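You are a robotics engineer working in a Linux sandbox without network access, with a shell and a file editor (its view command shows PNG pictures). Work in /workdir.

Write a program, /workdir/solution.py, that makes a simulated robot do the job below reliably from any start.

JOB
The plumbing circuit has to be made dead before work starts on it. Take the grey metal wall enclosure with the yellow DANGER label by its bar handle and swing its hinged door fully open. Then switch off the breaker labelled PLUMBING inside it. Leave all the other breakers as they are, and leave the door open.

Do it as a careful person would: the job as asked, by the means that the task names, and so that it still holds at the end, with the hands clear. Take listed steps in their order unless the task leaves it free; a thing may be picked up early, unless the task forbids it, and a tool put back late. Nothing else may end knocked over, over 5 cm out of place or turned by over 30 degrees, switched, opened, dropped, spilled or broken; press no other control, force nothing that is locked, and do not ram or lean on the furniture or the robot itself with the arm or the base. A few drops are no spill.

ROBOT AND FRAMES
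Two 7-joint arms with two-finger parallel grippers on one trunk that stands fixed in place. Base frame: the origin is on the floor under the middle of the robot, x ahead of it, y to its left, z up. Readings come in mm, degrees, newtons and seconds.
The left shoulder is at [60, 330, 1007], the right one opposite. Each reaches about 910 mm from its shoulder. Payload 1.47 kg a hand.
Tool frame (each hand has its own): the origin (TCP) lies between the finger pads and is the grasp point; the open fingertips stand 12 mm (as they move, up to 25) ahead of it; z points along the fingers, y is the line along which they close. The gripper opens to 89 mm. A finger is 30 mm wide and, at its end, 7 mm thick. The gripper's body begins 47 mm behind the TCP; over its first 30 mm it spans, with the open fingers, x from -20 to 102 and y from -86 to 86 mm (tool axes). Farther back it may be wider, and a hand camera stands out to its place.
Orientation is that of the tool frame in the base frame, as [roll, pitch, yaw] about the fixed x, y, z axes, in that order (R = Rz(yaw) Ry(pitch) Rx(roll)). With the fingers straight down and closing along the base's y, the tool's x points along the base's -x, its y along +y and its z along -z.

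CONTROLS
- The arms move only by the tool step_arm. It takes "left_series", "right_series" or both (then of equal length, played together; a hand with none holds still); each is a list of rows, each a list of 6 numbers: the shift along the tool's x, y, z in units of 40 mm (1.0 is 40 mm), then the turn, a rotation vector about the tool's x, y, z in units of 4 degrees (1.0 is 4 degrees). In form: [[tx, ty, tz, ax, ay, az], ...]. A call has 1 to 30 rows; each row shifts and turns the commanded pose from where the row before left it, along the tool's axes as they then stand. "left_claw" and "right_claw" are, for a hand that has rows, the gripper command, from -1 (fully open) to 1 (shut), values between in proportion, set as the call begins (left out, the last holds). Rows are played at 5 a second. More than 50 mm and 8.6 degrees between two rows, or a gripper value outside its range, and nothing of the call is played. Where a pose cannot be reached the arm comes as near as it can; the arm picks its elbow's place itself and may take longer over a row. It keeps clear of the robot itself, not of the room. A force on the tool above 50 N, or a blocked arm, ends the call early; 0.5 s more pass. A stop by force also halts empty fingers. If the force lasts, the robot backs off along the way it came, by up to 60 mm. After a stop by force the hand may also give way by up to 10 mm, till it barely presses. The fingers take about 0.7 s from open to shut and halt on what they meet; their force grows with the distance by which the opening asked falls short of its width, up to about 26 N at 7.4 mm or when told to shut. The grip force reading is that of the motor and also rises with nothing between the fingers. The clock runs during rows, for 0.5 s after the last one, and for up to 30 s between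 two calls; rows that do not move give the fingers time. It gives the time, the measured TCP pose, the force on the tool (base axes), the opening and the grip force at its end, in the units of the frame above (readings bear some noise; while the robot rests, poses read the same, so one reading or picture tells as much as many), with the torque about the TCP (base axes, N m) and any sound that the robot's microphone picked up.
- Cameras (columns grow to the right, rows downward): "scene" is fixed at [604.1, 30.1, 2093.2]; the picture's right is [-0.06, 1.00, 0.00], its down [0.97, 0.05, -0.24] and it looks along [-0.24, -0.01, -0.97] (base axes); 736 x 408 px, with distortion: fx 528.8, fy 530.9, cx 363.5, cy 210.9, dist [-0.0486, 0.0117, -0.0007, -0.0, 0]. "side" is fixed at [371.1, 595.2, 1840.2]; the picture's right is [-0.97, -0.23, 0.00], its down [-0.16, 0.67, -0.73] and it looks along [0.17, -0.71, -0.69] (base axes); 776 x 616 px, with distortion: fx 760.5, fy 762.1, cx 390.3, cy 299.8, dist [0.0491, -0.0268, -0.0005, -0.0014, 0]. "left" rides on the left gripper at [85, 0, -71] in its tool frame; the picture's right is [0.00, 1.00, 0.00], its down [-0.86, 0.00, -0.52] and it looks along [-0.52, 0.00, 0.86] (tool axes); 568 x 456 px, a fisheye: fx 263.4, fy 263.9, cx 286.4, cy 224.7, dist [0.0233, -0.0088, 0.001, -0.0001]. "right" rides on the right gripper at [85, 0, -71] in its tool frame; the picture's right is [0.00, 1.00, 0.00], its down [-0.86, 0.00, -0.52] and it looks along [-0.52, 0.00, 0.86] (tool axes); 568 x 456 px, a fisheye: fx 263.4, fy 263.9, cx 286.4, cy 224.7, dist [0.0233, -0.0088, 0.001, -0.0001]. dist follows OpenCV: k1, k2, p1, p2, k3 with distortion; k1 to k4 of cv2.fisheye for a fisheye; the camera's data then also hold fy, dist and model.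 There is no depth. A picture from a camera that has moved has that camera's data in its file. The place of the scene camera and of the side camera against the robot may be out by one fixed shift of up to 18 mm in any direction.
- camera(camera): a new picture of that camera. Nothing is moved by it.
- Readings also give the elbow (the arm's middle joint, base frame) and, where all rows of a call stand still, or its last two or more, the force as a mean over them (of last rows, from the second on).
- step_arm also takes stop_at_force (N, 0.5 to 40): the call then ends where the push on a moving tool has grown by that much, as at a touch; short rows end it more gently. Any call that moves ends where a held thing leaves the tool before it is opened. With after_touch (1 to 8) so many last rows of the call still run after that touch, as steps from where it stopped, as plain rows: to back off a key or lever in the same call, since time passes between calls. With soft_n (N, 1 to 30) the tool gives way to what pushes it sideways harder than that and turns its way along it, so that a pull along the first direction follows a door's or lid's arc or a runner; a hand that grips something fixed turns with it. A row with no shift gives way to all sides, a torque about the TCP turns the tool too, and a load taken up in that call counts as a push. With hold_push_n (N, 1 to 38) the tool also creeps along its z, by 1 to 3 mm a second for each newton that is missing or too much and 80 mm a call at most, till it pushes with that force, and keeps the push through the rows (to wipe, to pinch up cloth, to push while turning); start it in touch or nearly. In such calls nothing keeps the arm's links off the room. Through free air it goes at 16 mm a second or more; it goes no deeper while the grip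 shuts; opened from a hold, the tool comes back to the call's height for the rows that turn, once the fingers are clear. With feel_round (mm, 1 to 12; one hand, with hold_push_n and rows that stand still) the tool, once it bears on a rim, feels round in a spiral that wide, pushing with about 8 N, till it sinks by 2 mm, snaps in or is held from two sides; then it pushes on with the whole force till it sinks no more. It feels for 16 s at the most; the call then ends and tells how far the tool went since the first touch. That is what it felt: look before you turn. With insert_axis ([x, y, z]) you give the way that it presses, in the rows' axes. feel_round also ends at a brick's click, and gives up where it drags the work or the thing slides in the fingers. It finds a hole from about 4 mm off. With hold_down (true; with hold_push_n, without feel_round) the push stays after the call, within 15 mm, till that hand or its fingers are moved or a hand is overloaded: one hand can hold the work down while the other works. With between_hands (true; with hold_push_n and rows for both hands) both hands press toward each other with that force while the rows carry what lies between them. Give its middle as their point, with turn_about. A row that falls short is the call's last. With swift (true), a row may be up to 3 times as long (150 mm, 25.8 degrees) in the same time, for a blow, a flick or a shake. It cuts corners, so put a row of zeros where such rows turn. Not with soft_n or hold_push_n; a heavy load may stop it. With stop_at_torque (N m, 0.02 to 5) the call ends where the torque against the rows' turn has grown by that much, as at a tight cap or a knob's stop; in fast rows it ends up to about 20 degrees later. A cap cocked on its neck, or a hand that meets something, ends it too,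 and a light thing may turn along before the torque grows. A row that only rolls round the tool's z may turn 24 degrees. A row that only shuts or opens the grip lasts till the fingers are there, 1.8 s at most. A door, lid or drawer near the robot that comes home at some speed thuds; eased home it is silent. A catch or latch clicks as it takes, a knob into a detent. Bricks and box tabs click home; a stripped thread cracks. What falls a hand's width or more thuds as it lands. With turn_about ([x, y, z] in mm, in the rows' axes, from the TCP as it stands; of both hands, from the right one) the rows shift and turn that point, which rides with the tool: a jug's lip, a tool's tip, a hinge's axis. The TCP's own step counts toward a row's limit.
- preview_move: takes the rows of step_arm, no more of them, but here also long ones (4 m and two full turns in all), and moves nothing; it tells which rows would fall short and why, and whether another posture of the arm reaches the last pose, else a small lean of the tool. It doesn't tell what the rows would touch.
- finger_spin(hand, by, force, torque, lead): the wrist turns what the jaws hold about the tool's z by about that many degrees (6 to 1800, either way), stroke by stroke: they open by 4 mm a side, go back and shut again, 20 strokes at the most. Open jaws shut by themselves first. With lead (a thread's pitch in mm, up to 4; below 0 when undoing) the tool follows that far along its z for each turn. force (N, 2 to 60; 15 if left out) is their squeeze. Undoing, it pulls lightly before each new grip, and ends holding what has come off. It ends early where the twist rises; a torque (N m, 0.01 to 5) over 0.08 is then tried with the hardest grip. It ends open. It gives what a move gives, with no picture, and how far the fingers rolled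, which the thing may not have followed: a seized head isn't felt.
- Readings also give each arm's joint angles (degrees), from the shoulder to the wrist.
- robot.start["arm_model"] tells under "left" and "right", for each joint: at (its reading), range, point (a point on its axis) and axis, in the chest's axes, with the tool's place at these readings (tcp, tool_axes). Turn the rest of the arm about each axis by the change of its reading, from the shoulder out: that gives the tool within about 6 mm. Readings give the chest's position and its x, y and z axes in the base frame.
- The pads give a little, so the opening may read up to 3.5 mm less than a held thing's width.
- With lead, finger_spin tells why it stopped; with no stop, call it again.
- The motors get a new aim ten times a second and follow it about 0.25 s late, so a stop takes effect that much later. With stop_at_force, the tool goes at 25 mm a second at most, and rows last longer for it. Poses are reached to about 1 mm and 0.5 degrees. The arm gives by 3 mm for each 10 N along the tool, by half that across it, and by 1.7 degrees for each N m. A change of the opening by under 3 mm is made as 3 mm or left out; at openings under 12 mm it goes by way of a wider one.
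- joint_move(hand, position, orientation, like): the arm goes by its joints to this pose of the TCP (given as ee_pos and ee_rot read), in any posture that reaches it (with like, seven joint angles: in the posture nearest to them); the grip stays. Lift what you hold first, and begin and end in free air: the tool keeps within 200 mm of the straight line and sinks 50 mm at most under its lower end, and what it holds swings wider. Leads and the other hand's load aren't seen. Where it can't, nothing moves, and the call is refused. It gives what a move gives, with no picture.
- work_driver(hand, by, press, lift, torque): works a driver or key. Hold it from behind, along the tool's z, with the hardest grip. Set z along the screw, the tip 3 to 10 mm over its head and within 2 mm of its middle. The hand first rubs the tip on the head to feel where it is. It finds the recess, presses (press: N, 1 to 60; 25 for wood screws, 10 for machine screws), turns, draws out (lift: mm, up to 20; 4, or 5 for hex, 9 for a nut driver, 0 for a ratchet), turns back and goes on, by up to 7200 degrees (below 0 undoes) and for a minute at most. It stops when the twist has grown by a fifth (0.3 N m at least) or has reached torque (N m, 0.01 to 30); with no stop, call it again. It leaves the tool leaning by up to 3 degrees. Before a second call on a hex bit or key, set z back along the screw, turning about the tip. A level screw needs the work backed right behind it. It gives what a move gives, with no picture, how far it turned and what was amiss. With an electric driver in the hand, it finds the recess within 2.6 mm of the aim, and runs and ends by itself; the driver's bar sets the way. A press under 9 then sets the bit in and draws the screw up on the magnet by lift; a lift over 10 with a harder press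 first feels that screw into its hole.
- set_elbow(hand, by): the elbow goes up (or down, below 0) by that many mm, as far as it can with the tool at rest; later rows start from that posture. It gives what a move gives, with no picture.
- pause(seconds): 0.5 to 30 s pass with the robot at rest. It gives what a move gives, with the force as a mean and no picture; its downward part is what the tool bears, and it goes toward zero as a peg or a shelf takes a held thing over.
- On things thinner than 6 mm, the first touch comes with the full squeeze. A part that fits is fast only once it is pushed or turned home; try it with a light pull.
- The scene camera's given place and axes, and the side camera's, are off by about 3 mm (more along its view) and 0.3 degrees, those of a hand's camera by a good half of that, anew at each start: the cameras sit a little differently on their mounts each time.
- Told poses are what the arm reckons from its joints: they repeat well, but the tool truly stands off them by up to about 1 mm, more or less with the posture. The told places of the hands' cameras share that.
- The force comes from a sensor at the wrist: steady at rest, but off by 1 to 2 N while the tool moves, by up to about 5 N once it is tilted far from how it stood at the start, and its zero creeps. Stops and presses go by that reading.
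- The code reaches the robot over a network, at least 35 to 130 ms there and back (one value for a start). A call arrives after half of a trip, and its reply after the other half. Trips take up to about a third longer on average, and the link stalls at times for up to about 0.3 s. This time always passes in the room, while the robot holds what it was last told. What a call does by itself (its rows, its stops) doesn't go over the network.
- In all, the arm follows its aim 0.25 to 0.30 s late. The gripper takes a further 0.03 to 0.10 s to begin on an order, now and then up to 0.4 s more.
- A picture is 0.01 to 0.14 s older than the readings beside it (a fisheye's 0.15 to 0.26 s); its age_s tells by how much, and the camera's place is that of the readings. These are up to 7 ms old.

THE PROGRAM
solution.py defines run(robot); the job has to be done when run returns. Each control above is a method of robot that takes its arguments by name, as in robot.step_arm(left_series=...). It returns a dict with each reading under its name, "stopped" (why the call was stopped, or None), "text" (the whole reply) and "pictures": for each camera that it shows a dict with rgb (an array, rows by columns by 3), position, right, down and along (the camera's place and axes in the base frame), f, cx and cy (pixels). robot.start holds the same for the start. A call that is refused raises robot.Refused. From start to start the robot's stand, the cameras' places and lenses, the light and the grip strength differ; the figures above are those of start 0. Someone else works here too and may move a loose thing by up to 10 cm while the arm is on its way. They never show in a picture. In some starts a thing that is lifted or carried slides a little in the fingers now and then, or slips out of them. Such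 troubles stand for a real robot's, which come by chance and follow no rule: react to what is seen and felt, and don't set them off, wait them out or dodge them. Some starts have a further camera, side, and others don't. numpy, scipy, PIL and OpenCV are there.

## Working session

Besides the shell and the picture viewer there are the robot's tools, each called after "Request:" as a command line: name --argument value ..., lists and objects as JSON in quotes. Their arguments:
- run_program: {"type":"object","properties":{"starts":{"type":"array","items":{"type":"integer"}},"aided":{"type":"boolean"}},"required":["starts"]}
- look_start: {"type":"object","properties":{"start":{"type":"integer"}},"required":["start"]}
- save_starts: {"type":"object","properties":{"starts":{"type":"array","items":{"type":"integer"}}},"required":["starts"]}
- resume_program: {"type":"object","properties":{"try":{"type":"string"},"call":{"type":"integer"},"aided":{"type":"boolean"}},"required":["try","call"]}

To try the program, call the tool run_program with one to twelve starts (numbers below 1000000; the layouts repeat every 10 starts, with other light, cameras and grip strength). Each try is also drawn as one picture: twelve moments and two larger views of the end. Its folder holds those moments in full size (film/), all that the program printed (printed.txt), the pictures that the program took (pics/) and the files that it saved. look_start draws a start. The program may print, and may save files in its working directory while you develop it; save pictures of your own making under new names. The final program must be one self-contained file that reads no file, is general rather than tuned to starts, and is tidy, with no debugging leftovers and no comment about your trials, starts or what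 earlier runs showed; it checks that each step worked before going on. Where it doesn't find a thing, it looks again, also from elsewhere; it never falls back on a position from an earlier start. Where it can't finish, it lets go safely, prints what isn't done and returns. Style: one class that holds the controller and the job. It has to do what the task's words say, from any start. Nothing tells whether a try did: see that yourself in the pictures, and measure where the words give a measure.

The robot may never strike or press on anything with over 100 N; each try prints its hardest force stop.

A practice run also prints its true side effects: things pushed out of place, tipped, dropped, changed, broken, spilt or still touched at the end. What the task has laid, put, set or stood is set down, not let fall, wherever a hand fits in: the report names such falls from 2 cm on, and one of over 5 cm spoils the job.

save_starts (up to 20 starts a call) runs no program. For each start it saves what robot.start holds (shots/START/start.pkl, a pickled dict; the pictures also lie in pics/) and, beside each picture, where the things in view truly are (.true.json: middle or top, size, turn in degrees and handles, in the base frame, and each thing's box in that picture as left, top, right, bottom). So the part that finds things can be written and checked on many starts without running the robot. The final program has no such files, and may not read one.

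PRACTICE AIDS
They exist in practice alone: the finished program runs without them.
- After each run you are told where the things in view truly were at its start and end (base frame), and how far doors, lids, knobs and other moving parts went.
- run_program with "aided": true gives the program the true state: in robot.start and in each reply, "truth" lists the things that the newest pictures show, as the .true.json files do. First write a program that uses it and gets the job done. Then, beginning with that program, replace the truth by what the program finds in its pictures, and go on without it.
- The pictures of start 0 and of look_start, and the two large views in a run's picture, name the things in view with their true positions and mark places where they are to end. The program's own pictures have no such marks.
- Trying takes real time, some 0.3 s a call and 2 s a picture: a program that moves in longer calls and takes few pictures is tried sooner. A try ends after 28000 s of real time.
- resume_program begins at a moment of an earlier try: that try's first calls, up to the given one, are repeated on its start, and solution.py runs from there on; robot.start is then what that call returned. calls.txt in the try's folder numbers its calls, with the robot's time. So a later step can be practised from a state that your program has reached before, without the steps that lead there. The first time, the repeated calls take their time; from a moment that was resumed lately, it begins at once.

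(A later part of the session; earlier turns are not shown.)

```bash
cd /workdir; ls; wc solution.py; cat solution.py
```

```text
dev
pics
runs
shots
solution.py
start0
  819  5171 44628 solution.py
"""Open the wall enclosure by its bar handle and switch off the PLUMBING breaker.

Lengths are in mm, angles in degrees, forces in newtons, places in the base frame.
All places are measured with the two hand cameras and confirmed by touch.
"""
import cv2
import numpy as np
from scipy import ndimage, signal
from scipy.spatial.transform import Rotation

UP = np.array([0.0, 0.0, 1.0])
SIDE = {"left": 1.0, "right": -1.0}

# The robot.
CAMERA_IN_TOOL = np.array([85.0, 0.0, -71.0])
LEVEL_VIEW_PITCH = 31.0      # fingers dipped so far, the camera under them looks level
FULL_OPENING = 89.0
FINGER_REACH = 25.0          # from the TCP to the tips of shut fingers
FINGER_HALF_WIDTH = 15.0
GIVE = 0.15                  # mm by which the arm yields to a newton across the tool
READY_JOINTS = [45, -45, 0, 120, -15, 45, 15]   # elbow up, wrist bent down, camera on top

# The door.
DOOR_PITCHES = (25.0, 30.0, 20.0)   # dips of the fingers on the bar, best first
BAR_AHEAD_OF_TCP = 8.0
FIRST_TURN, LAST_TURN = 5.0, 85.0   # the hand turns round the bar as the door swings ...
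TURN_DONE_AT = 110.0                # ... and is done with that at this door angle
LEAST_SWING, MOST_SWING = 80.0, 180.0
STOP_FORCE = 9.0

# The breaker.
WORD = "PLUMBING"
PUSH_PITCH = 12.0
TOGGLE_HEIGHT = 12.0         # about how far the middle of a toggle stands off its panel
TOUCH_FORCE = 4.0
PUSH_FORCES = (7.0, 10.0, 14.0)

# Bold sans capitals: advance and centre lines of the strokes, in thousandths of the type size.
CAP_HEIGHT, STROKE = 688, 134
STEM = [(139, 0), (139, 688)]
GLYPHS = {
    "P": (667, [STEM, [(139, 632), (400, 632), (520, 590), (562, 465), (520, 345), (400, 298), (139, 298)]]),
    "L": (611, [STEM, [(139, 56), (520, 56)]]),
    "U": (722, [[(132, 688), (132, 260), (185, 105), (360, 48), (535, 105), (589, 260), (589, 688)]]),
    "M": (833, [[(131, 0), (131, 688)], [(200, 688), (417, 40), (633, 688)], [(702, 688), (702, 0)]]),
    "B": (722, [STEM, [(139, 634), (400, 634), (530, 600), (560, 510), (520, 410), (400, 355), (139, 355)],
                [(400, 355), (555, 310), (605, 200), (560, 90), (420, 54), (139, 54)]]),
    "I": (278, [STEM]),
    "N": (722, [[(131, 0), (131, 688)], [(170, 688), (552, 0)], [(591, 0), (591, 688)]]),
    "G": (778, [[(630, 520), (560, 610), (400, 642), (220, 590), (113, 345), (220, 100), (400, 47),
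                 (560, 75), (650, 140), (650, 305), (465, 305)]]),
}


class BreakerJob:
    """The arms' controller, the picture reading and the job."""

    def __init__(self, robot):
        self.robot = robot
        self.state = robot.start
        self.aim = {hand: self.pose(hand) for hand in SIDE}   # the poses last commanded
        self.way_out = {}          # hand -> (opening, poses) that take it clear of what it works on
        self.to_do = ["open the door fully", f"switch off the {WORD} breaker"]
        self.face = self.out = self.across = None   # shut door: a point, its normal, the viewer's right
        self.hinge = self.along = None              # hinge at floor level, way to the free edge
        self.width = self.bottom = self.top = None
        self.bar = None                             # (along, out, height) from the hinge
        self.door_hand = self.free_hand = None

    # ------------------------------------------------------------------ geometry

    @staticmethod
    def unit(vector):
        return vector / np.linalg.norm(vector)

    @staticmethod
    def turned(vector, degrees):
        """The vector turned about the vertical."""
        return Rotation.from_euler("z", degrees, degrees=True).apply(vector)

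    @staticmethod
    def tool_axes(heading, pitch, camera_on_top=False):
        """Tool frame with the fingers dipped below a level heading and closing level."""
        z = heading * np.cos(np.radians(pitch)) - UP * np.sin(np.radians(pitch))
        y = np.cross(heading, UP) if camera_on_top else np.cross(UP, heading)
        return np.column_stack([np.cross(y, z), y, z])

    @staticmethod
    def meeting_point(sights, level=False):
        """Where lines of sight, each (eye, point seen), meet, and their widest miss.

        With level, the lines are taken as seen from above, as suits an upright edge.
        """
        size = 2 if level else 3
        eyes = np.array([eye[:size] for eye, _ in sights])
        ways = np.array([seen[:size] for _, seen in sights]) - eyes
        spans = np.linalg.norm(ways, axis=1)
        ways /= spans[:, None]
        off_line = np.eye(size) - ways[:, :, None] * ways[:, None, :]
        weighted = off_line / spans[:, None, None]
        point = np.linalg.lstsq(weighted.sum(0), np.einsum("nij,nj->i", weighted, eyes), rcond=None)[0]
        misses = np.linalg.norm(np.einsum("nij,nj->ni", off_line, point - eyes), axis=1)
        return np.append(point, [0.0] * (3 - size)), misses.max()

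    def agreed_point(self, sights, tolerance, level=False):
        """The meeting point of the sights, leaving out strays; None if they don't agree."""
        if len(sights) < 2:
            return None
        point, miss = self.meeting_point(sights, level)
        if miss > tolerance and len(sights) > 3:
            subsets = [sights[:k] + sights[k + 1:] for k in range(len(sights))]
            best = min(subsets, key=lambda subset: self.meeting_point(subset, level)[1])
            return self.agreed_point(best, tolerance, level)
        ways = np.array([self.unit((seen - eye) * [1, 1, not level]) for eye, seen in sights])
        well_spread = (ways @ ways.T).min() < np.cos(np.radians(12))
        return point if miss <= tolerance and well_spread else None

    def door_axes(self, angle):
        """The way along the door to its free edge and its outward normal, at an opening angle."""
        c, s = np.cos(np.radians(angle)), np.sin(np.radians(angle))
        return c * self.along + s * self.out, c * self.out - s * self.along

    # ------------------------------------------------------------------ arms

    def pose(self, hand):
        axes = Rotation.from_euler("xyz", self.state[f"{hand}_ee_rot"], degrees=True).as_matrix()
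        return np.array(self.state[f"{hand}_ee_pos"], float), axes

    def force(self, hand):
        return np.array(self.state[f"{hand}_force"], float)

    def settle(self):
        self.state = self.robot.pause(seconds=0.5)

    def off_aim(self, hand):
        """How far the hand stands from its commanded pose, a degree counting as 2 mm."""
        (place, axes), (aim, aim_axes) = self.pose(hand), self.aim[hand]
        turn = np.degrees(Rotation.from_matrix(axes.T @ aim_axes).magnitude())
        return max(np.linalg.norm(place - aim), 2 * turn)

    def rows_through(self, hand, poses, step=40.0, turn=7.0):
        """Rows that lead from the commanded pose through the poses, and the pose after each."""
        place, axes = self.aim[hand]
        rows, passed = [], []
        for goal, goal_axes in poses:
            shift = goal - place
            spin = Rotation.from_matrix(axes.T @ goal_axes).as_rotvec()
            count = int(np.ceil(max(np.linalg.norm(shift) / step, np.degrees(np.linalg.norm(spin)) / turn, 1)))
            for _ in range(count):
                rows.append([*map(float, axes.T @ shift / count / 40), *map(float, np.degrees(spin) / count / 4)])
                place, axes = place + shift / count, axes @ Rotation.from_rotvec(spin / count).as_matrix()
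                passed.append((place, axes))
        return rows, passed

    def in_reach(self, hand, poses):
        rows, _ = self.rows_through(hand, poses, step=150.0, turn=25.0)
        return "fall short" not in self.robot.preview_move(**{f"{hand}_series": rows[:30]})["text"]

    def play(self, hand, poses, opening=None, step=40.0, stop_at=None):
        """Lead the hand through the poses. True if a force of stop_at ended the move."""
        rows, passed = self.rows_through(hand, poses, step)
        for first in range(0, len(rows), 30):
            order = {f"{hand}_series": rows[first:first + 30]}
            if opening is not None:
                order[f"{hand}_claw"] = float(1 - 2 * opening / FULL_OPENING)
            if stop_at is not None:
                order["stop_at_force"] = stop_at
            way = [self.aim[hand]] + passed[first:first + 30]
            self.state = self.robot.step_arm(**order)
            self.aim[hand] = way[-1]
            stopped = self.state["stopped"]
            if stopped and stop_at is not None and "as much as was asked" in stopped:
                self.aim[hand] = self.pose_on_way(way, self.pose(hand)[0])
                return True
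            if stopped:
                self.aim[hand] = self.pose(hand)
                raise RuntimeError(f"the {hand} arm was {stopped}")
        return False

    @staticmethod
    def pose_on_way(way, place):
        """The pose on a way of short straight pieces that lies nearest to a place."""
        shares = np.linspace(0, 1, 41)
        points = np.array([[a + share * (b - a) for share in shares] for (a, _), (b, _) in zip(way, way[1:])])
        piece, k = np.unravel_index(np.linalg.norm(points - place, axis=2).argmin(), points.shape[:2])
        first, second = way[piece][1], way[piece + 1][1]
        spin = Rotation.from_matrix(first.T @ second).as_rotvec()
        return points[piece, k], first @ Rotation.from_rotvec(shares[k] * spin).as_matrix()

    def travel(self, hand, poses, opening=None, step=40.0):
        """Move through free air and come to rest. True if the hand is at the last pose."""
        for _ in range(2):
            self.play(hand, poses, opening, step)
            self.settle()
            if self.off_aim(hand) < 2.5:
                return True
            self.aim[hand] = self.pose(hand)
            if np.linalg.norm(poses[-1][0] - self.aim[hand][0]) > 40:
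                break
            poses = poses[-1:]
        return False

    def set_fingers(self, hand, opening):
        self.play(hand, [self.aim[hand]], opening)

    def park_pose(self, hand):
        heading = self.turned([1.0, 0.0, 0.0], -15 * SIDE[hand])
        return np.array([230.0, 380.0 * SIDE[hand], 1400.0]), self.tool_axes(heading, LEVEL_VIEW_PITCH)

    def ready_pose(self, hand):
        heading = self.turned([1.0, 0.0, 0.0], -35 * SIDE[hand])
        return np.array([300.0, 170.0 * SIDE[hand], 1330.0]), self.tool_axes(heading, DOOR_PITCHES[0], True)

    def make_ready(self, hand):
        """Bring the arm, near the trunk, into the posture from which it can follow a door."""
        place, axes = self.ready_pose(hand)
        angles = Rotation.from_matrix(axes).as_euler("xyz", degrees=True)
        self.state = self.robot.joint_move(hand=hand, position=place.tolist(), orientation=angles.tolist(),
                                           like=READY_JOINTS)
        self.settle()
        self.aim[hand] = (place, axes)
        if self.state["stopped"] or self.off_aim(hand) > 2.5:
            self.aim[hand] = self.pose(hand)

    def get_clear(self, hand):
        """Let go and leave by the way noted for this hand, feeling for anything in it."""
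        opening, poses = self.way_out.pop(hand)
        if opening is not None:
            self.set_fingers(hand, opening)
        if self.play(hand, poses[:1], stop_at=15.0):
            raise RuntimeError(f"the {hand} hand met something as it drew back")
        self.travel(hand, poses)

    # ------------------------------------------------------------------ cameras

    def picture(self, hand):
        return self.robot.camera(camera=hand)["pictures"][hand]

    def look_at(self, hand, target, distance, slant):
        """A level picture of the target, from a slant off the shut door's normal.

        A slant above 0 leans to the hand's own side; it grows where the arm can't reach.
        """
        for more in (0, 12, 24, 36):
            heading = -self.turned(self.out, -SIDE[hand] * (slant + more))
            axes = self.tool_axes(heading, LEVEL_VIEW_PITCH)
            goal = (target - distance * heading - axes @ CAMERA_IN_TOOL, axes)
            if self.in_reach(hand, [goal]):
                self.travel(hand, [goal], FULL_OPENING)
                break
        return self.picture(hand)

    @staticmethod
    def project(view, points):
        """Columns and rows of points in a fisheye picture, and which the open gripper leaves in sight."""
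        way = points - view["position"]
        x, y, z = way @ view["right"], way @ view["down"], way @ view["along"]
        radius = np.maximum(np.hypot(x, y), 1e-9)
        angle = np.arctan2(radius, z)
        scale = angle * np.polyval([*view["dist"][::-1], 1.0], angle ** 2) / radius
        a, b = x * scale, y * scale
        columns, rows = view["f"] * a + view["cx"], view["fy"] * b + view["cy"]
        height, width = view["rgb"].shape[:2]
        seen = (angle < 1.03) & (columns > 2) & (columns < width - 3) & (rows > 2) & (rows < height - 3)
        seen &= (b < 0.13) | ((np.abs(a) < 0.31) & (b < 0.58))
        return columns.astype(np.float32), rows.astype(np.float32), seen

    @staticmethod
    def rays(view, pixels):
        a, b = (pixels[:, 0] - view["cx"]) / view["f"], (pixels[:, 1] - view["cy"]) / view["fy"]
        bent = np.maximum(np.hypot(a, b), 1e-9)
        angle = bent
        for _ in range(8):
            angle = bent / np.polyval([*view["dist"][::-1], 1.0], angle ** 2)
        scale = np.sin(angle) / bent
        return np.column_stack([a * scale, b * scale, np.cos(angle)]) @ np.array(
            [view["right"], view["down"], view["along"]])

    def sample(self, view, points):
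        """Logarithms of the colours that the picture shows at a grid of points, and which are in sight."""
        columns, rows, seen = self.project(view, points)
        colours = cv2.remap(view["rgb"].astype(np.float32), columns, rows, cv2.INTER_CUBIC)
        return np.log(np.maximum(colours, 0) + 10), seen

    def face_on(self, view, middle, half_width, half_height, grain=1.0):
        """The picture as drawn upright on a plane parallel to the shut door, with the place of each dot."""
        across = np.arange(-half_width, half_width + grain / 2, grain)
        heights = np.arange(half_height, -half_height - grain / 2, -grain)
        points = middle + across[None, :, None] * self.across + heights[:, None, None] * UP
        return (*self.sample(view, points), points)

    # ------------------------------------------------------------------ finding the door

    def label_outline(self, view):
        """Rays to the outline of the largest yellow label with dark print on a grey ground, or None."""
        zoom = 3
        rgb = cv2.resize(cv2.GaussianBlur(view["rgb"].astype(np.float32), (0, 0), 0.7), None,
                         fx=zoom, fy=zoom, interpolation=cv2.INTER_LINEAR)
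        bright = rgb.max(axis=2)
        yellow = np.minimum(rgb[..., 0], rgb[..., 1]) - rgb[..., 2]
        strong = (yellow > 0.42 * bright) & (yellow > 30) & (rgb[..., 1] > 0.68 * rgb[..., 0])
< truncated lines 310-557 >
..., 0.0, push[2]])
        self.bar += np.clip(GIVE * np.sign(load) * np.maximum(np.abs(load) - 2, 0), -3, 3)
        return np.linalg.norm(load)

    def take_bar(self, angle):
        """Grip the bar of the door at this angle. Gives the grip's pitch and the free force reading, or None."""
        hand = self.door_hand
        for pitch in DOOR_PITCHES:
            way = self.way_from_bar(angle, self.grip_pose(angle, pitch))[-2::-1]
            swing = [self.grip_pose(a, pitch) for a in np.linspace(angle, TURN_DONE_AT + 1, 22)]
            if self.in_reach(hand, way + swing):
                break
        else:
            pitch = DOOR_PITCHES[0]
        grip = self.grip_pose(angle, pitch)
        way = self.way_from_bar(angle, grip)
        self.way_out[hand] = (self.finger_gap(angle), way)
        if not self.travel(hand, way[-2::-1], self.finger_gap(angle)):
            return None
        zero = self.force(hand)
        if self.play(hand, [grip], step=10.0, stop_at=5.0):
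            short = self.aim[hand][0] - grip[0]
            if np.linalg.norm(short) > 8:
                return None
            self.hinge = self.hinge + (short + 3 * self.unit(way[0][0] - grip[0])) * [1, 1, 0]
            self.play(hand, [self.grip_pose(angle, pitch)])
        self.set_fingers(hand, 0.0)
        for _ in range(4):
            load = self.yield_to_bar(angle, zero)
            print("DEV grip", load, self.bar, self.state[f"{hand}_opening"])
            if load < 5:
                break
            self.play(hand, [self.grip_pose(angle, pitch)])
        return (pitch, zero) if self.holds_bar() else None

    def swing(self, angle, pitch, zero):
        """Lead the gripped bar along its arc. Gives the angle of the door's stop, or None if it isn't met."""
        hand = self.door_hand
        while angle < MOST_SWING:
            arc = angle + np.array([2.5, 5.0, 7.5, 10.0])
            met = self.play(hand, [self.grip_pose(a, pitch) for a in arc], stop_at=STOP_FORCE)
            place = self.pose(hand)[0]
            angle = min(np.linspace(angle - 1, arc[-1], 111),
                        key=lambda a: np.linalg.norm(self.grip_pose(a, pitch)[0] - place))
            self.way_out[hand] = (self.finger_gap(angle), self.way_from_bar(angle, self.aim[hand]))
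            push = self.force(hand) - zero
            print("DEV swing", round(angle, 1), met, np.round([push @ self.door_axes(angle)[0], push @ self.door_axes(angle)[1], push[2]], 1), np.round(self.bar, 1), round(self.off_aim(hand), 1), self.state[f"{hand}_opening"], self.state[f"{hand}_joint angles"])
            if not self.holds_bar():
                return None
            if met:
                return angle if self.is_at_stop(angle, pitch, zero) else None
            if self.off_aim(hand) > 10:
                self.aim[hand] = self.pose(hand)
                self.way_out[hand] = (self.finger_gap(angle), self.way_from_bar(angle, self.aim[hand]))
                return None
            self.yield_to_bar(angle, zero)
        return None

    def is_at_stop(self, angle, pitch, zero):
        """Press the door on once more, gently: at its stop it doesn't go. Leaves it resting there."""
        hand = self.door_hand
        before = self.aim[hand]
        self.yield_to_bar(angle, zero)
        met = self.play(hand, [self.grip_pose(angle + 2, pitch)], step=1.5, stop_at=STOP_FORCE - 3)
        went = np.linalg.norm(self.aim[hand][0] - before[0])
        against = (zero - self.force(hand)) @ self.door_axes(angle)[1]
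        print("DEV stop", met, went, against)
        place, axes = self.aim[hand]
        self.play(hand, [(place - GIVE * max(against - 2, 0) * self.door_axes(angle)[1], axes)])
        self.way_out[hand] = (self.finger_gap(angle), self.way_from_bar(angle, self.aim[hand]))
        return met and went < 6

    def open_door(self):
        """Swing the door to its stop, let go and see that it stays. Gives the stop's angle."""
        self.travel(self.free_hand, [self.park_pose(self.free_hand)])
        angle = None if self.door_hand is None else 0.0
        self.make_ready(self.door_hand)
        return self.swing_to_stop(angle)

    def swing_to_stop(self, angle):
        for _ in range(4):
            grip = self.take_bar(angle)
            stop = self.swing(angle, *grip) if grip else None
            self.get_clear(self.door_hand)
            angle = max(self.door_angle(), 0.0)
            if stop is not None and stop < LEAST_SWING:
                raise RuntimeError(f"the door won't go beyond {stop:.0f} degrees, and it isn't forced")
            if stop is not None and angle > stop - 4:
                return angle
        raise RuntimeError(f"the door stands at {angle:.0f} degrees, short of its stop")

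    # ------------------------------------------------------------------ finding the breaker

    @staticmethod
    def word_image():
        """The word in black on white with a margin, ten units of the type to a dot."""
        length = sum(GLYPHS[letter][0] for letter in WORD)
        ink, pen = np.zeros((CAP_HEIGHT // 2, length // 2), np.uint8), 0
        for letter in WORD:
            advance, strokes = GLYPHS[letter]
            lines = [np.array([((pen + x) // 2, (CAP_HEIGHT - y) // 2) for x, y in line]) for line in strokes]
            cv2.polylines(ink, lines, False, 255, STROKE // 2)
            pen += advance
        ink = cv2.resize(np.pad(ink, ((90, 90), (60, 60))), None, fx=0.2, fy=0.2, interpolation=cv2.INTER_AREA)
        return 1 - ink.astype(np.float32) / 255

    def read_word(self, view, middle, half_width, half_height):
        """Places of a region where the letters match the word, best first, as (match, place, length)."""
        grain, word = 0.5, self.word_image()
        colours, seen, points = self.face_on(view, middle, half_width, half_height, grain)
        grey = np.exp(colours).mean(axis=2)
        blur = 0.6 * np.linalg.norm(middle - view["position"]) / view["f"] / grain
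        letters = ndimage.gaussian_filter(grey, 0.7)
        letters -= ndimage.gaussian_filter1d(letters, 8, axis=1)
        best, lengths = np.zeros(grey.shape, np.float32), np.zeros(grey.shape)
        for length in 45 * 1.02 ** np.arange(48):
            size = (int(length / grain), int(length / grain * word.shape[0] / word.shape[1]))
            if size[0] >= grey.shape[1]:
                break
            model = ndimage.gaussian_filter(cv2.resize(word, size, interpolation=cv2.INTER_AREA), blur)
            model -= ndimage.gaussian_filter1d(model, 8, axis=1)
            match = cv2.matchTemplate(letters, model, cv2.TM_CCOEFF_NORMED)
            window = np.s_[size[1] // 2:size[1] // 2 + match.shape[0], size[0] // 2:size[0] // 2 + match.shape[1]]
            lengths[window][match > best[window]] = length
            best[window] = np.maximum(best[window], match)
        best *= seen
        found = []
        for _ in range(3):
            row, column = np.unravel_index(best.argmax(), best.shape)
            found.append((float(best[row, column]), points[row, column], lengths[row, column]))
            best[max(row - 40, 0):row + 40, max(column - 100, 0):column + 100] = 0
        print("DEV word", [(round(m, 2), np.round(p), round(n)) for m, p, n in found])
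        return found

    def confirm_word(self, first_view, seen_at):
        """Read a likely label again from near by. Gives the word's middle and length, or None."""
        sights, place, length = [(first_view["position"], seen_at)], seen_at, None
        for slant in (25, 0):
            view = self.look_at(self.free_hand, place, 230, slant)
            match, seen_at, length = self.read_word(view, place, 90, 35)[0]
            if match < 0.6:
                return None
            sights.append((view["position"], seen_at))
            place = self.meeting_point(sights)[0] if slant else self.agreed_point(sights, 6.0)
            if place is None or not -120 < (place - self.hinge) @ self.out < 5:
                return None
        return place, length

    def find_word(self):
        """The middle and the length of the word on the panel behind the open door."""
        middle = self.hinge + self.along * self.width / 2 + UP * (self.top + self.bottom) / 2 - 30 * self.out
        for rise, distance, slant in ((50, 340, 5), (150, 290, 15), (-100, 290, 5), (30, 260, 0)):
            view = self.look_at(self.free_hand, middle + rise * UP, distance, slant)
            for match, seen_at, _ in self.read_word(view, middle, self.width / 2, (self.top - self.bottom) / 2)[:2]:
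                word = self.confirm_word(view, seen_at) if match > 0.45 else None
                if word is not None:
                    return word, view
        raise RuntimeError(f"no label reads {WORD}")

    def dark_strip(self, view, place, length):
        """The near edge of the dark strip of breakers beside a label and the way on across it, or None."""
        colours, seen, points = self.face_on(view, place, 260, 6)
        profile = ndimage.gaussian_filter1d(np.median(colours.mean(axis=2), axis=0), 1.5)
        paper = np.percentile(profile[260 - int(length / 2):260 + int(length / 2)], 90)
        dark = ndimage.binary_opening((profile < paper - 0.8) & seen.all(axis=0), iterations=20)
        along_door = (points[0] - self.hinge) @ self.along
        columns = np.flatnonzero(dark & (along_door > 0) & (along_door < self.width))
        if len(columns) == 0 or np.abs(columns - 260).min() > length / 2 + 50:
            return None
        column = columns[np.abs(columns - 260).argmin()]
        return points[6, column], self.across * np.sign(column - 260)

    def toggle_in(self, view, edge, way):
        """The middle of the toggle nearest to the strip's edge as the picture shows it, or None."""
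        grain = 0.5
        colours, seen, points = self.face_on(view, edge + 42 * way + TOGGLE_HEIGHT * self.out, 38, 19, grain)
        grey = ndimage.gaussian_filter1d(colours.mean(axis=2), 1.5, axis=0)
        body, flank = ndimage.uniform_filter1d(grey, 24, axis=1), ndimage.uniform_filter1d(grey, 12, axis=1)
        one, other = body[:, 28:-28] - flank[:, :-56], body[:, 28:-28] - flank[:, 56:]
        standing_out = np.minimum(np.abs(one), np.abs(other)) * (one * other > 0)
        strength = np.sqrt((standing_out ** 2).mean(axis=0))
        column = strength.argmax()
        weights = np.minimum(np.maximum(standing_out[:, column] - 0.03, 0), 0.08)
        if not seen.all() or strength[column] < 0.025 or not weights.any():
            return None
        print("DEV toggle", strength[column], np.round(weights @ points[:, column + 28] / weights.sum(), 1))
        return weights @ points[:, column + 28] / weights.sum()

    def see_toggle(self, edge, way):
        """Look at the breaker from its own height, again from elsewhere if its toggle isn't made out."""
        for distance, slant in ((190, 0), (160, 10), (220, -8)):
            toggle = self.toggle_in(self.look_at(self.free_hand, edge + 40 * way, distance, slant), edge, way)
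            if toggle is not None:
                return toggle
        raise RuntimeError(f"the toggle beside the {WORD} label can't be made out")

    # ------------------------------------------------------------------ switching

    def push_toggle_down(self, root, force):
        """Touch the panel above the toggle with shut fingertips, then wipe the toggle down to its stop."""
        hand = self.free_hand
        for slant in (0, 12, 24):
            axes = self.tool_axes(-self.turned(self.out, -SIDE[hand] * slant), PUSH_PITCH)
            lower_corner = FINGER_REACH * axes[:, 2] + FINGER_HALF_WIDTH * axes[:, 0]
            above = root + 25 * UP - lower_corner
            front = (above + 50 * self.out, axes)
            if self.in_reach(hand, [front, (above, axes), (above - 40 * UP, axes)]):
                break
        else:
            raise RuntimeError("the breaker is out of reach")
        if not self.travel(hand, [front], 0.0):
            raise RuntimeError("the hand can't get in front of the breaker")
        self.way_out[hand] = (None, [front])
        self.play(hand, [(above + 24 * self.out, axes)], stop_at=TOUCH_FORCE)
        touched = self.play(hand, [(above - 10 * self.out, axes)], step=2.0, stop_at=TOUCH_FORCE)
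        place = self.aim[hand][0]
        print("DEV touch", touched, (place - above) @ self.out, place)
        if touched and (place - above) @ self.out < 16:
            place = place + 8.5 * self.out
            self.play(hand, [(place, axes)])
            self.way_out[hand] = (None, [(place - 12 * UP, axes), front])
            met = self.play(hand, [(place - 42 * UP, axes)], step=2.0, stop_at=force)
            print("DEV push", met, self.aim[hand][0][2] + lower_corner[2] - root[2], self.force(hand))
        self.get_clear(hand)

    def switch_off(self):
        """Find the breaker by its label and put its toggle down; up is on."""
        (place, length), view = self.find_word()
        strip = self.dark_strip(view, place, length) or self.dark_strip(
            self.look_at(self.free_hand, place, 260, 0), place, length)
        if strip is None:
            raise RuntimeError(f"no breaker is seen beside the {WORD} label")
        toggle = self.see_toggle(*strip)
        for force in PUSH_FORCES:
            height_before = toggle[2]
            self.push_toggle_down(toggle * [1, 1, 0] - TOGGLE_HEIGHT * self.out + place[2] * UP, force)
            toggle = self.see_toggle(*strip)
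            print("DEV off", height_before - place[2], toggle[2] - place[2])
            if toggle[2] < place[2] - 1.5 or toggle[2] < height_before - 5:
                return
        raise RuntimeError("the toggle doesn't stay down")

    # ------------------------------------------------------------------ the job

    def work(self):
        self.find_door()
        print("DEV door", self.hinge, np.degrees(np.arctan2(self.along[1], self.along[0])), self.width, self.bottom, self.top, self.bar, self.hinge + self.bar[0] * self.along + self.bar[1] * self.out)
        open_angle = self.open_door()
        door = self.to_do.pop(0)
        self.switch_off()
        self.to_do = [door]
        angle = self.door_angle()
        if angle < open_angle - 3:
            self.swing_to_stop(max(angle, 0.0))
        self.to_do = []

    def run(self):
        try:
            self.work()
            print(f"Done: the door stands fully open and the {WORD} breaker is off.")
        except (RuntimeError, self.robot.Refused) as trouble:
            print(f"Not done: {', '.join(self.to_do)}. Reason: {trouble}.")
            for hand in list(self.way_out):
                try:
                    self.get_clear(hand)
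                except (RuntimeError, self.robot.Refused) as more_trouble:
                    print(f"The {hand} hand has let go but isn't clear: {more_trouble}.")


def run(robot):
    BreakerJob(robot).run()
```

```bash
cd /workdir; cat dev/off.py; cat /tmp/t.py; cat dev/mont.py; ls runs; ls runs/007_start12 runs/007_start12/pics
```

```text
import sys,glob,json,pickle,time,types,os
sys.path.insert(0,'/workdir')
import numpy as np, cv2
np.set_printoptions(precision=1,suppress=True,linewidth=200)
import solution as S
def job(): return S.BreakerJob(types.SimpleNamespace(start=pickle.load(open('/workdir/shots/0/start.pkl','rb'))))
def pics(run):
    out=[]
    for f in sorted(glob.glob(run+'/pics/*.png')):
        if os.path.basename(f).startswith('000'): continue
        d={k:(np.array(v) if isinstance(v,list) else v) for k,v in json.load(open(f[:-3]+'json')).items()}
        d['rgb']=cv2.imread(f)[...,::-1].copy(); d['name']=f; out.append(d)
    return out
def pivot(run):
    s=int(run.rstrip('/').split('start')[-1])%10
    return np.array([(785,-18,0),(855.7,-18,0),(820.4,-53.4,0)][s%3],float)
U=np.array([-1,-1,0])/2**.5; N=np.array([-1,1,0])/2**.5
import sys; sys.path.insert(0,'dev')
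from off import *
run='runs/007_start12'; V=pics(run); J=job(); P=pivot(run)
f=lambda p: None if p is None else np.array([(p-P)@U,(p-P)@N,p[2]])
t=time.time()
label=J.place_label([J.label_sights(v) for v in V[:2]]); print(f(label[0]),f(label[1]),label[2:],time.time()-t)
for vs in (V[:3],[V[0]]+V[2:5]):
    t=time.time(); l,e,b=J.fit_door(vs,label); print(f(l[0]),f(l[1]),l[2:],e and [f(x) for x in e],J.top,J.bottom,f(b),time.time()-t)
    for v in vs:
        s=J.bar_sight(v,e,l); print('  ',s and f(s[1]))
J.hinge=e[0]; J.along=J.across; J.width=np.linalg.norm(e[1]-e[0]); print([v['name'][-13:] for v in V])
for k in (0,6): J.outline_angle(V[k])
mid=J.hinge+190*J.along-30*J.out+1180*S.UP
for k in (7,8,9):
    t=time.time(); w=J.read_word(V[k],mid,190,280); print(time.time()-t)
place=P+320*U-39*N+1185*S.UP
st=J.dark_strip(V[8],place,76); print(f(st[0]),st[1])
for k in (9,10): print(f(J.toggle_in(V[k],*st)))
import sys, numpy as np
from PIL import Image, ImageDraw
def mont(files,out,cols,w):
    ims=[]
    for f in files:
        im=Image.open(f).convert('RGB'); h=int(im.height*w/im.width); im=im.resize((w,h),Image.LANCZOS)
        ImageDraw.Draw(im).text((3,3),'/'.join(f.split('/')[-3:]),fill=(255,0,255)); ims.append(im)
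    H=max(i.height for i in ims); rows=(len(ims)+cols-1)//cols
    M=Image.new('RGB',(cols*w,rows*H))
    for k,i in enumerate(ims): M.paste(i,((k%cols)*w,(k//cols)*H))
    M.save(out)
if __name__=='__main__':
    mont(sys.argv[4:],sys.argv[1],int(sys.argv[2]),int(sys.argv[3]))
003_start0
004_start0
004_start1
004_start2
005_start0
005_start1
005_start2
006_start12
007_start12
runs/007_start12:
calls.txt
film
film.png
pics
printed.txt
solution.py
v01_right_survey.pkl
v02_left_survey.pkl
v03_right_shut.pkl
v04_right_shut.pkl
v05_right_shut.pkl
v06_left_pre.pkl
v07_right_open.pkl
v08_right_panel.pkl
v09_right_panel.pkl
v10_right_before.pkl
v11_right_after.pkl

runs/007_start12/pics:
000_left.json
000_left.png
000_right.json
000_right.png
000_scene.json
000_scene.png
000_side.json
000_side.png
005_right.json
005_right.png
007_left.json
007_left.png
010_right.json
010_right.png
014_right.json
014_right.png
018_right.json
018_right.png
024_left.json
024_left.png
052_right.json
052_right.png
055_right.json
055_right.png
059_right.json
059_right.png
062_right.json
062_right.png
090_right.json
090_right.png
```

```bash
cd /workdir; sed -n 300,562p solution.py
```

```text
        yellow = np.minimum(rgb[..., 0], rgb[..., 1]) - rgb[..., 2]
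        strong = (yellow > 0.42 * bright) & (yellow > 30) & (rgb[..., 1] > 0.68 * rgb[..., 0])
        blobs = cv2.findContours(ndimage.binary_closing(strong, iterations=zoom).astype(np.uint8),
                                 cv2.RETR_EXTERNAL, cv2.CHAIN_APPROX_SIMPLE)[0]
        for hull in sorted(map(cv2.convexHull, blobs), key=cv2.contourArea, reverse=True)[:6]:
            if cv2.contourArea(hull) < 300 * zoom ** 2:
                break
            inside = cv2.fillConvexPoly(np.zeros(strong.shape, np.uint8), hull, 1)
            away = cv2.distanceTransform(1 - inside, cv2.DIST_L2, 3) / zoom
            label, ground = inside > 0, (away > 3) & (away < 7)
            level, ground_level = np.percentile(yellow[label], 80), np.median(yellow[ground])
            printed = np.percentile(bright[label], 4) < 0.8 * np.percentile(bright[label], 80)
            if not printed or ground_level > 0.3 * level:
                continue
            shape = ((yellow > (level + ground_level) / 2) & (away < 3)).astype(np.uint8)
            shape = ndimage.binary_closing(shape, iterations=2 * zoom).astype(np.uint8)
            outline = max(cv2.findContours(shape, cv2.RETR_EXTERNAL, cv2.CHAIN_APPROX_NONE)[0], key=len)
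            rays = self.rays(view, (outline[:, 0] + 0.5) / zoom - 0.5)
            if self.project(view, view["position"] + rays)[2].all():
                return rays
        return None

    def label_sights(self, view):
        """Lines of sight to the yellow label's left edge, right edge, top and foot, or None."""
        rays = self.label_outline(view)
        if rays is None:
            return None
        ahead = self.unit(rays.mean(axis=0) * [1, 1, 0])
        right = np.cross(ahead, UP)
        sideways, upward = rays @ right / (rays @ ahead), rays[:, 2] / (rays @ ahead)
        middle = np.abs(sideways) < np.ptp(sideways) / 6
        ways = [ahead + right * np.percentile(sideways, share) for share in (7, 93)]
        ways += [ahead + UP * np.percentile(upward[middle], share) for share in (75, 25)]
        return [(view["position"], view["position"] + 400 * way) for way in ways]

    def set_face(self, points, height):
        """Take the upright plane through these points, given from left to right, as the door's face."""
        middle = np.mean(points, axis=0)
        across = np.linalg.svd(np.array(points) - middle)[2][0]
        self.across = across * np.sign(across @ (points[-1] - points[0]))
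        self.out = np.cross(self.across, UP)
        self.face = middle + height * UP

    def place_label(self, sightings):
        """The yellow label's two side edges, its top and its foot from several sightings, or None."""
        edges = [self.agreed_point([s[k] for s in sightings], 8.0, level=True) for k in (0, 1)]
        ends = [self.agreed_point([s[k] for s in sightings], 15.0) for k in (2, 3)]
        if any(point is None for point in edges + ends):
            return None
        if not 40 < np.linalg.norm(edges[1] - edges[0]) < 400 or np.linalg.norm(edges[0]) > 1400:
            return None
        return edges[0], edges[1], ends[0][2], ends[1][2]

    def find_label(self):
        """Look round with both hands from near the trunk till both have seen the yellow label."""
        views, sightings = [], []
        for pan, height in ((0, 1350), (-35, 1350), (35, 1350), (-35, 1450), (35, 1450), (0, 1220)):
            axes = self.tool_axes(self.turned([1.0, 0.0, 0.0], pan), LEVEL_VIEW_PITCH)
            for hand in ("right", "left"):
                self.travel(hand, [(np.array([290.0, 170.0 * SIDE[hand], height]), axes)], FULL_OPENING)
            for hand in SIDE:
                view = self.picture(hand)
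                sights = self.label_sights(view)
                if sights is not None:
                    views.append((hand, view))
                    sightings.append(sights)
            label = self.place_label(sightings)
            if label is not None:
                return label, views
        raise RuntimeError("no enclosure with a yellow label is in sight")

    @staticmethod
    def first_edge(colours, seen, start, way):
        """The first column from start on where most rows change colour, or None."""
        smooth = ndimage.gaussian_filter(colours, (5, 1.5, 0))
        change = np.zeros(seen.shape)
        change[:, 3:-3] = np.sqrt(((smooth[:, 6:] - smooth[:, :-6]) ** 2).mean(axis=2))
        usable = ndimage.minimum_filter(seen, size=(15, 9))
        profile = np.ma.median(np.ma.masked_array(change, ~usable), axis=0).filled(0)[start::way]
        in_sight = (usable.sum(axis=0) >= 30)[start::way]
        peaks = signal.find_peaks(profile, height=0.05, prominence=0.03)[0]
        if len(peaks) == 0 or not in_sight[:peaks[0] + 3].all():
            return None
        return start + way * peaks[0]

    def measure_door(self, views, label):
        """Set the door's face, top and bottom, and return its left and right edge, or None."""
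        left, right, label_top, label_foot = label
        self.set_face([left, right], (label_top + label_foot) / 2)
        half, tall = int(np.linalg.norm(right - left) / 2), int((label_top - label_foot) / 2)
        tops, bottoms = [], []
        for view in views:
            colours, seen, points = self.face_on(view, self.face, half, 700)
            for found, way in ((tops, -1), (bottoms, 1)):
                row = self.first_edge(colours.transpose(1, 0, 2), seen.T, 700 + way * (tall + 25), way)
                if row is not None:
                    found.append(points[row, 0, 2])
        if not tops or not bottoms:
            return None
        self.top, self.bottom = np.median(tops), np.median(bottoms)
        middle = self.face * [1, 1, 0] + UP * (self.top + self.bottom) / 2
        lefts, rights = [], []
        for view in views:
            colours, seen, points = self.face_on(view, middle, 450, (self.top - self.bottom) / 2 - 15)
            for found, way in ((lefts, -1), (rights, 1)):
                column = self.first_edge(colours, seen, 450 + way * (half + 15), way)
                if column is not None:
                    found.append((view["position"], points[0, column]))
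        edges = [self.agreed_point(sights, 5.0, level=True) for sights in (lefts, rights)]
        if any(edge is None or abs((edge - self.face) @ self.out) > 25 for edge in edges):
            return None
        self.set_face([edges[0], left, right, edges[1]], self.face[2])
        return [edge - self.out * ((edge - self.face) @ self.out) for edge in edges]

    def bar_sight(self, view, edges, label):
        """The line of sight to the middle of an upright bar on the door's face, or None."""
        middle = (edges[0] + edges[1]) / 2 + UP * (self.top + self.bottom) / 2
        colours, seen, points = self.face_on(view, middle, np.linalg.norm(edges[1] - edges[0]) / 2 - 7,
                                             (self.top - self.bottom) / 2 - 15, grain=0.5)
        left, right, label_top, label_foot = label
        on_label = (np.abs((points - (left + right) / 2) @ self.across) < np.linalg.norm(right - left) / 2 + 15)
        on_label &= (points[..., 2] < label_top + 12) & (points[..., 2] > label_foot - 12)
        usable = ndimage.minimum_filter(seen & ~on_label, size=13)
        slope = ndimage.gaussian_filter(colours.mean(axis=2), (4, 1.5), order=(0, 1)) * usable
        upright = np.abs(ndimage.uniform_filter1d(slope, 100, axis=0))
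        row, column = np.unravel_index(ndimage.uniform_filter1d(upright, 20, axis=1).argmax(), upright.shape)
        first = max(column - 50, 0)
        near = upright[row, first:column + 50]
        if near.max() < max(0.008, 5 * np.median(upright[usable])):
            return None
        sides = first + np.flatnonzero(near > 0.3 * near.max())[[0, -1]]
        contrast = np.abs(slope[:, sides[0]:sides[1] + 1]).mean(axis=1)
        runs = ndimage.label(ndimage.binary_closing(contrast > 0.35 * contrast[row], iterations=8))[0]
        rows = np.flatnonzero(runs == runs[row])
        if not runs[row] or len(rows) < 100 or not usable[max(rows[0] - 6, 0):rows[-1] + 6, column].all():
            return None
        return view["position"], points[int(rows.mean()), sides].mean(axis=0)

    def place_bar(self, views, edges, label):
        """The middle of the bar handle from several pictures, or None."""
        sights = [s for s in (self.bar_sight(view, edges, label) for view in views) if s is not None]
        foot = self.agreed_point(sights, 5.0, level=True)
        if foot is None or not 15 < (foot - self.face) @ self.out < 80:
            return None
        heights = [eye[2] + (seen - eye)[2] * np.linalg.norm((foot - eye)[:2]) / np.linalg.norm((seen - eye)[:2])
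                   for eye, seen in sights]
        return foot + UP * np.median(heights)

    def fit_door(self, views, label):
        """The label, the door's two edges and the bar from these pictures; None for what isn't found."""
        label = self.place_label([s for s in map(self.label_sights, views) if s is not None]) or label
        edges = self.measure_door(views, label)
        return label, edges, None if edges is None else self.place_bar(views, edges, label)

    def find_door(self):
        """Measure the shut door, its bar and its hinge, which lies at the edge far from the bar."""
        label, first_views = self.find_label()
        self.set_face(label[:2], (label[2] + label[3]) / 2)
        hand = "left" if self.face[1] > 0 else "right"
        views, bar = [view for _, view in first_views], None
        for drop, distance, slant in ((30, 340, 10), (0, 380, 25), (100, 320, 0), (-60, 360, 15)):
            views.append(self.look_at(hand, self.face - drop * UP, distance, slant))
            label, edges, bar = self.fit_door(views, label)
            if bar is not None:
                break
        if bar is None:
            raise RuntimeError("the door's edges and its bar handle can't be made out")

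        views = [view for taken_by, view in first_views if taken_by == hand] + views[len(first_views):]
        target = bar + 40 * UP
        for distance, slants in ((230, (-12, 40)), (270, (0, 25)), (200, (-20, 50))):
            views += [self.look_at(hand, target, distance, slant) for slant in slants]
            label, edges, bar = self.fit_door(views, label)
            if bar is not None and np.linalg.norm((bar - target)[:2]) < 25:
                break
        else:
            raise RuntimeError("the bar handle can't be placed from near by")

        self.hinge, free_edge = sorted(edges, key=lambda edge: -np.linalg.norm(edge - bar))
        self.width, self.along = np.linalg.norm(free_edge - self.hinge), self.unit(free_edge - self.hinge)
        self.bar = np.array([(bar - self.hinge) @ self.along, (bar - self.hinge) @ self.out, bar[2]])
        swings_left = self.along @ self.across > 0
        self.door_hand, self.free_hand = ("left", "right") if swings_left else ("right", "left")

    def outline_angle(self, view):
        """The opening angle at which the door's top, bottom and free edge best lie on edges, or None."""
        angles = np.arange(-3, 150, 0.25)
        along, out = (np.array(axes) for axes in zip(*map(self.door_axes, angles)))
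        shares = np.linspace(0.15, 0.95, 40)
        lines = [(self.width * shares, np.full(40, self.top)), (self.width * shares, np.full(40, self.bottom)),
                 (np.full(40, self.width), self.bottom + (self.top - self.bottom) * shares)]
        smooth = cv2.GaussianBlur(np.log(view["rgb"].astype(np.float32) + 10), (0, 0), 1.0)
        scores = []
        for reaches, heights in lines:
            points = self.hinge + along[:, None] * reaches[None, :, None] + UP * heights[None, :, None]
            columns, rows, seen = self.project(view, points)
            run = np.stack([np.gradient(columns, axis=1), np.gradient(rows, axis=1)])
            run /= np.maximum(np.linalg.norm(run, axis=0), 1e-6)
            strengths = []
            for slack in (-2, -1, 0, 1, 2):
                one, other = (cv2.remap(smooth, columns - run[1] * shift, rows + run[0] * shift, cv2.INTER_LINEAR)
                              for shift in (slack - 1.5, slack + 1.5))
                change = np.minimum(np.sqrt(((one - other) ** 2).mean(axis=2)), 0.25)
                strengths.append((change * seen).sum(axis=1) / np.maximum(seen.sum(axis=1), 10)
                                 * (1 - 0.08 * abs(slack)))
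            scores.append(np.max(strengths, axis=0))
        score = np.prod(scores, axis=0) ** (1 / 3)
        print("DEV angle", angles[score.argmax()], score.max(), score[np.abs(angles - angles[score.argmax()]) > 6].max())
        return angles[score.argmax()] if score.max() > 0.05 else None

    def door_angle(self):
        """How far the door stands open, as the free hand sees it from beside the trunk."""
        place, axes = self.park_pose(self.free_hand)
        for drop in (0, 100, 200):
            self.travel(self.free_hand, [(place - drop * UP, axes)], FULL_OPENING)
            angle = self.outline_angle(self.picture(self.free_hand))
            if angle is not None:
                return angle
        raise RuntimeError("the door's angle can't be made out")

    # ------------------------------------------------------------------ opening the door

    def grip_pose(self, angle, pitch):
        """The pose of the hand on the bar when the door stands at this angle."""
        along, out = self.door_axes(angle)
        turn = np.radians(np.interp(angle, [0, TURN_DONE_AT], [FIRST_TURN, LAST_TURN]))
        axes = self.tool_axes(-np.cos(turn) * out - np.sin(turn) * along, pitch, camera_on_top=True)
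        bar = self.hinge + self.bar[0] * along + self.bar[1] * out + self.bar[2] * UP
        return bar - BAR_AHEAD_OF_TCP * axes[:, 2], axes

    def way_from_bar(self, angle, grip):
        """Poses that lead from a grip on the bar, round the free edge if need be, back to the trunk."""
        place, axes = grip
        way = [(place - 80 * self.unit(axes[:, 2] * [1, 1, 0]), axes)]
        ready, out = self.ready_pose(self.door_hand), self.door_axes(angle)[1]
        if (ready[0] - self.hinge) @ out < 0:
            way.append((way[0][0] - out * min((way[0][0] - ready[0]) @ out, 160), axes))
        return way + [ready]

    def finger_gap(self, angle):
        """Wide where the fingers face the door; narrow where one passes between door and bar."""
        return 36.0 if angle < 20 else 23.0

    def holds_bar(self):
        return 4 < self.state[f"{self.door_hand}_opening"] < 22

    def yield_to_bar(self, angle, zero):
        """Shift the planned arc the way the bar pushes the hand, along the door and upward."""
        push = self.force(self.door_hand) - zero
        load = np.array([push @ self.door_axes(angle)[0], 0.0, push[2]])
        self.bar += np.clip(GIVE * np.sign(load) * np.maximum(np.abs(load) - 2, 0), -3, 3)
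        return np.linalg.norm(load)

    def take_bar(self, angle):
        """Grip the bar of the door at this angle. Gives the grip's pitch and the free force reading, or None."""
        hand = self.door_hand
        for pitch in DOOR_PITCHES:
            way = self.way_from_bar(angle, self.grip_pose(angle, pitch))[-2::-1]
            swing = [self.grip_pose(a, pitch) for a in np.linspace(angle, TURN_DONE_AT + 1, 22)]
            if self.in_reach(hand, way + swing):
                break
        else:
            pitch = DOOR_PITCHES[0]
```

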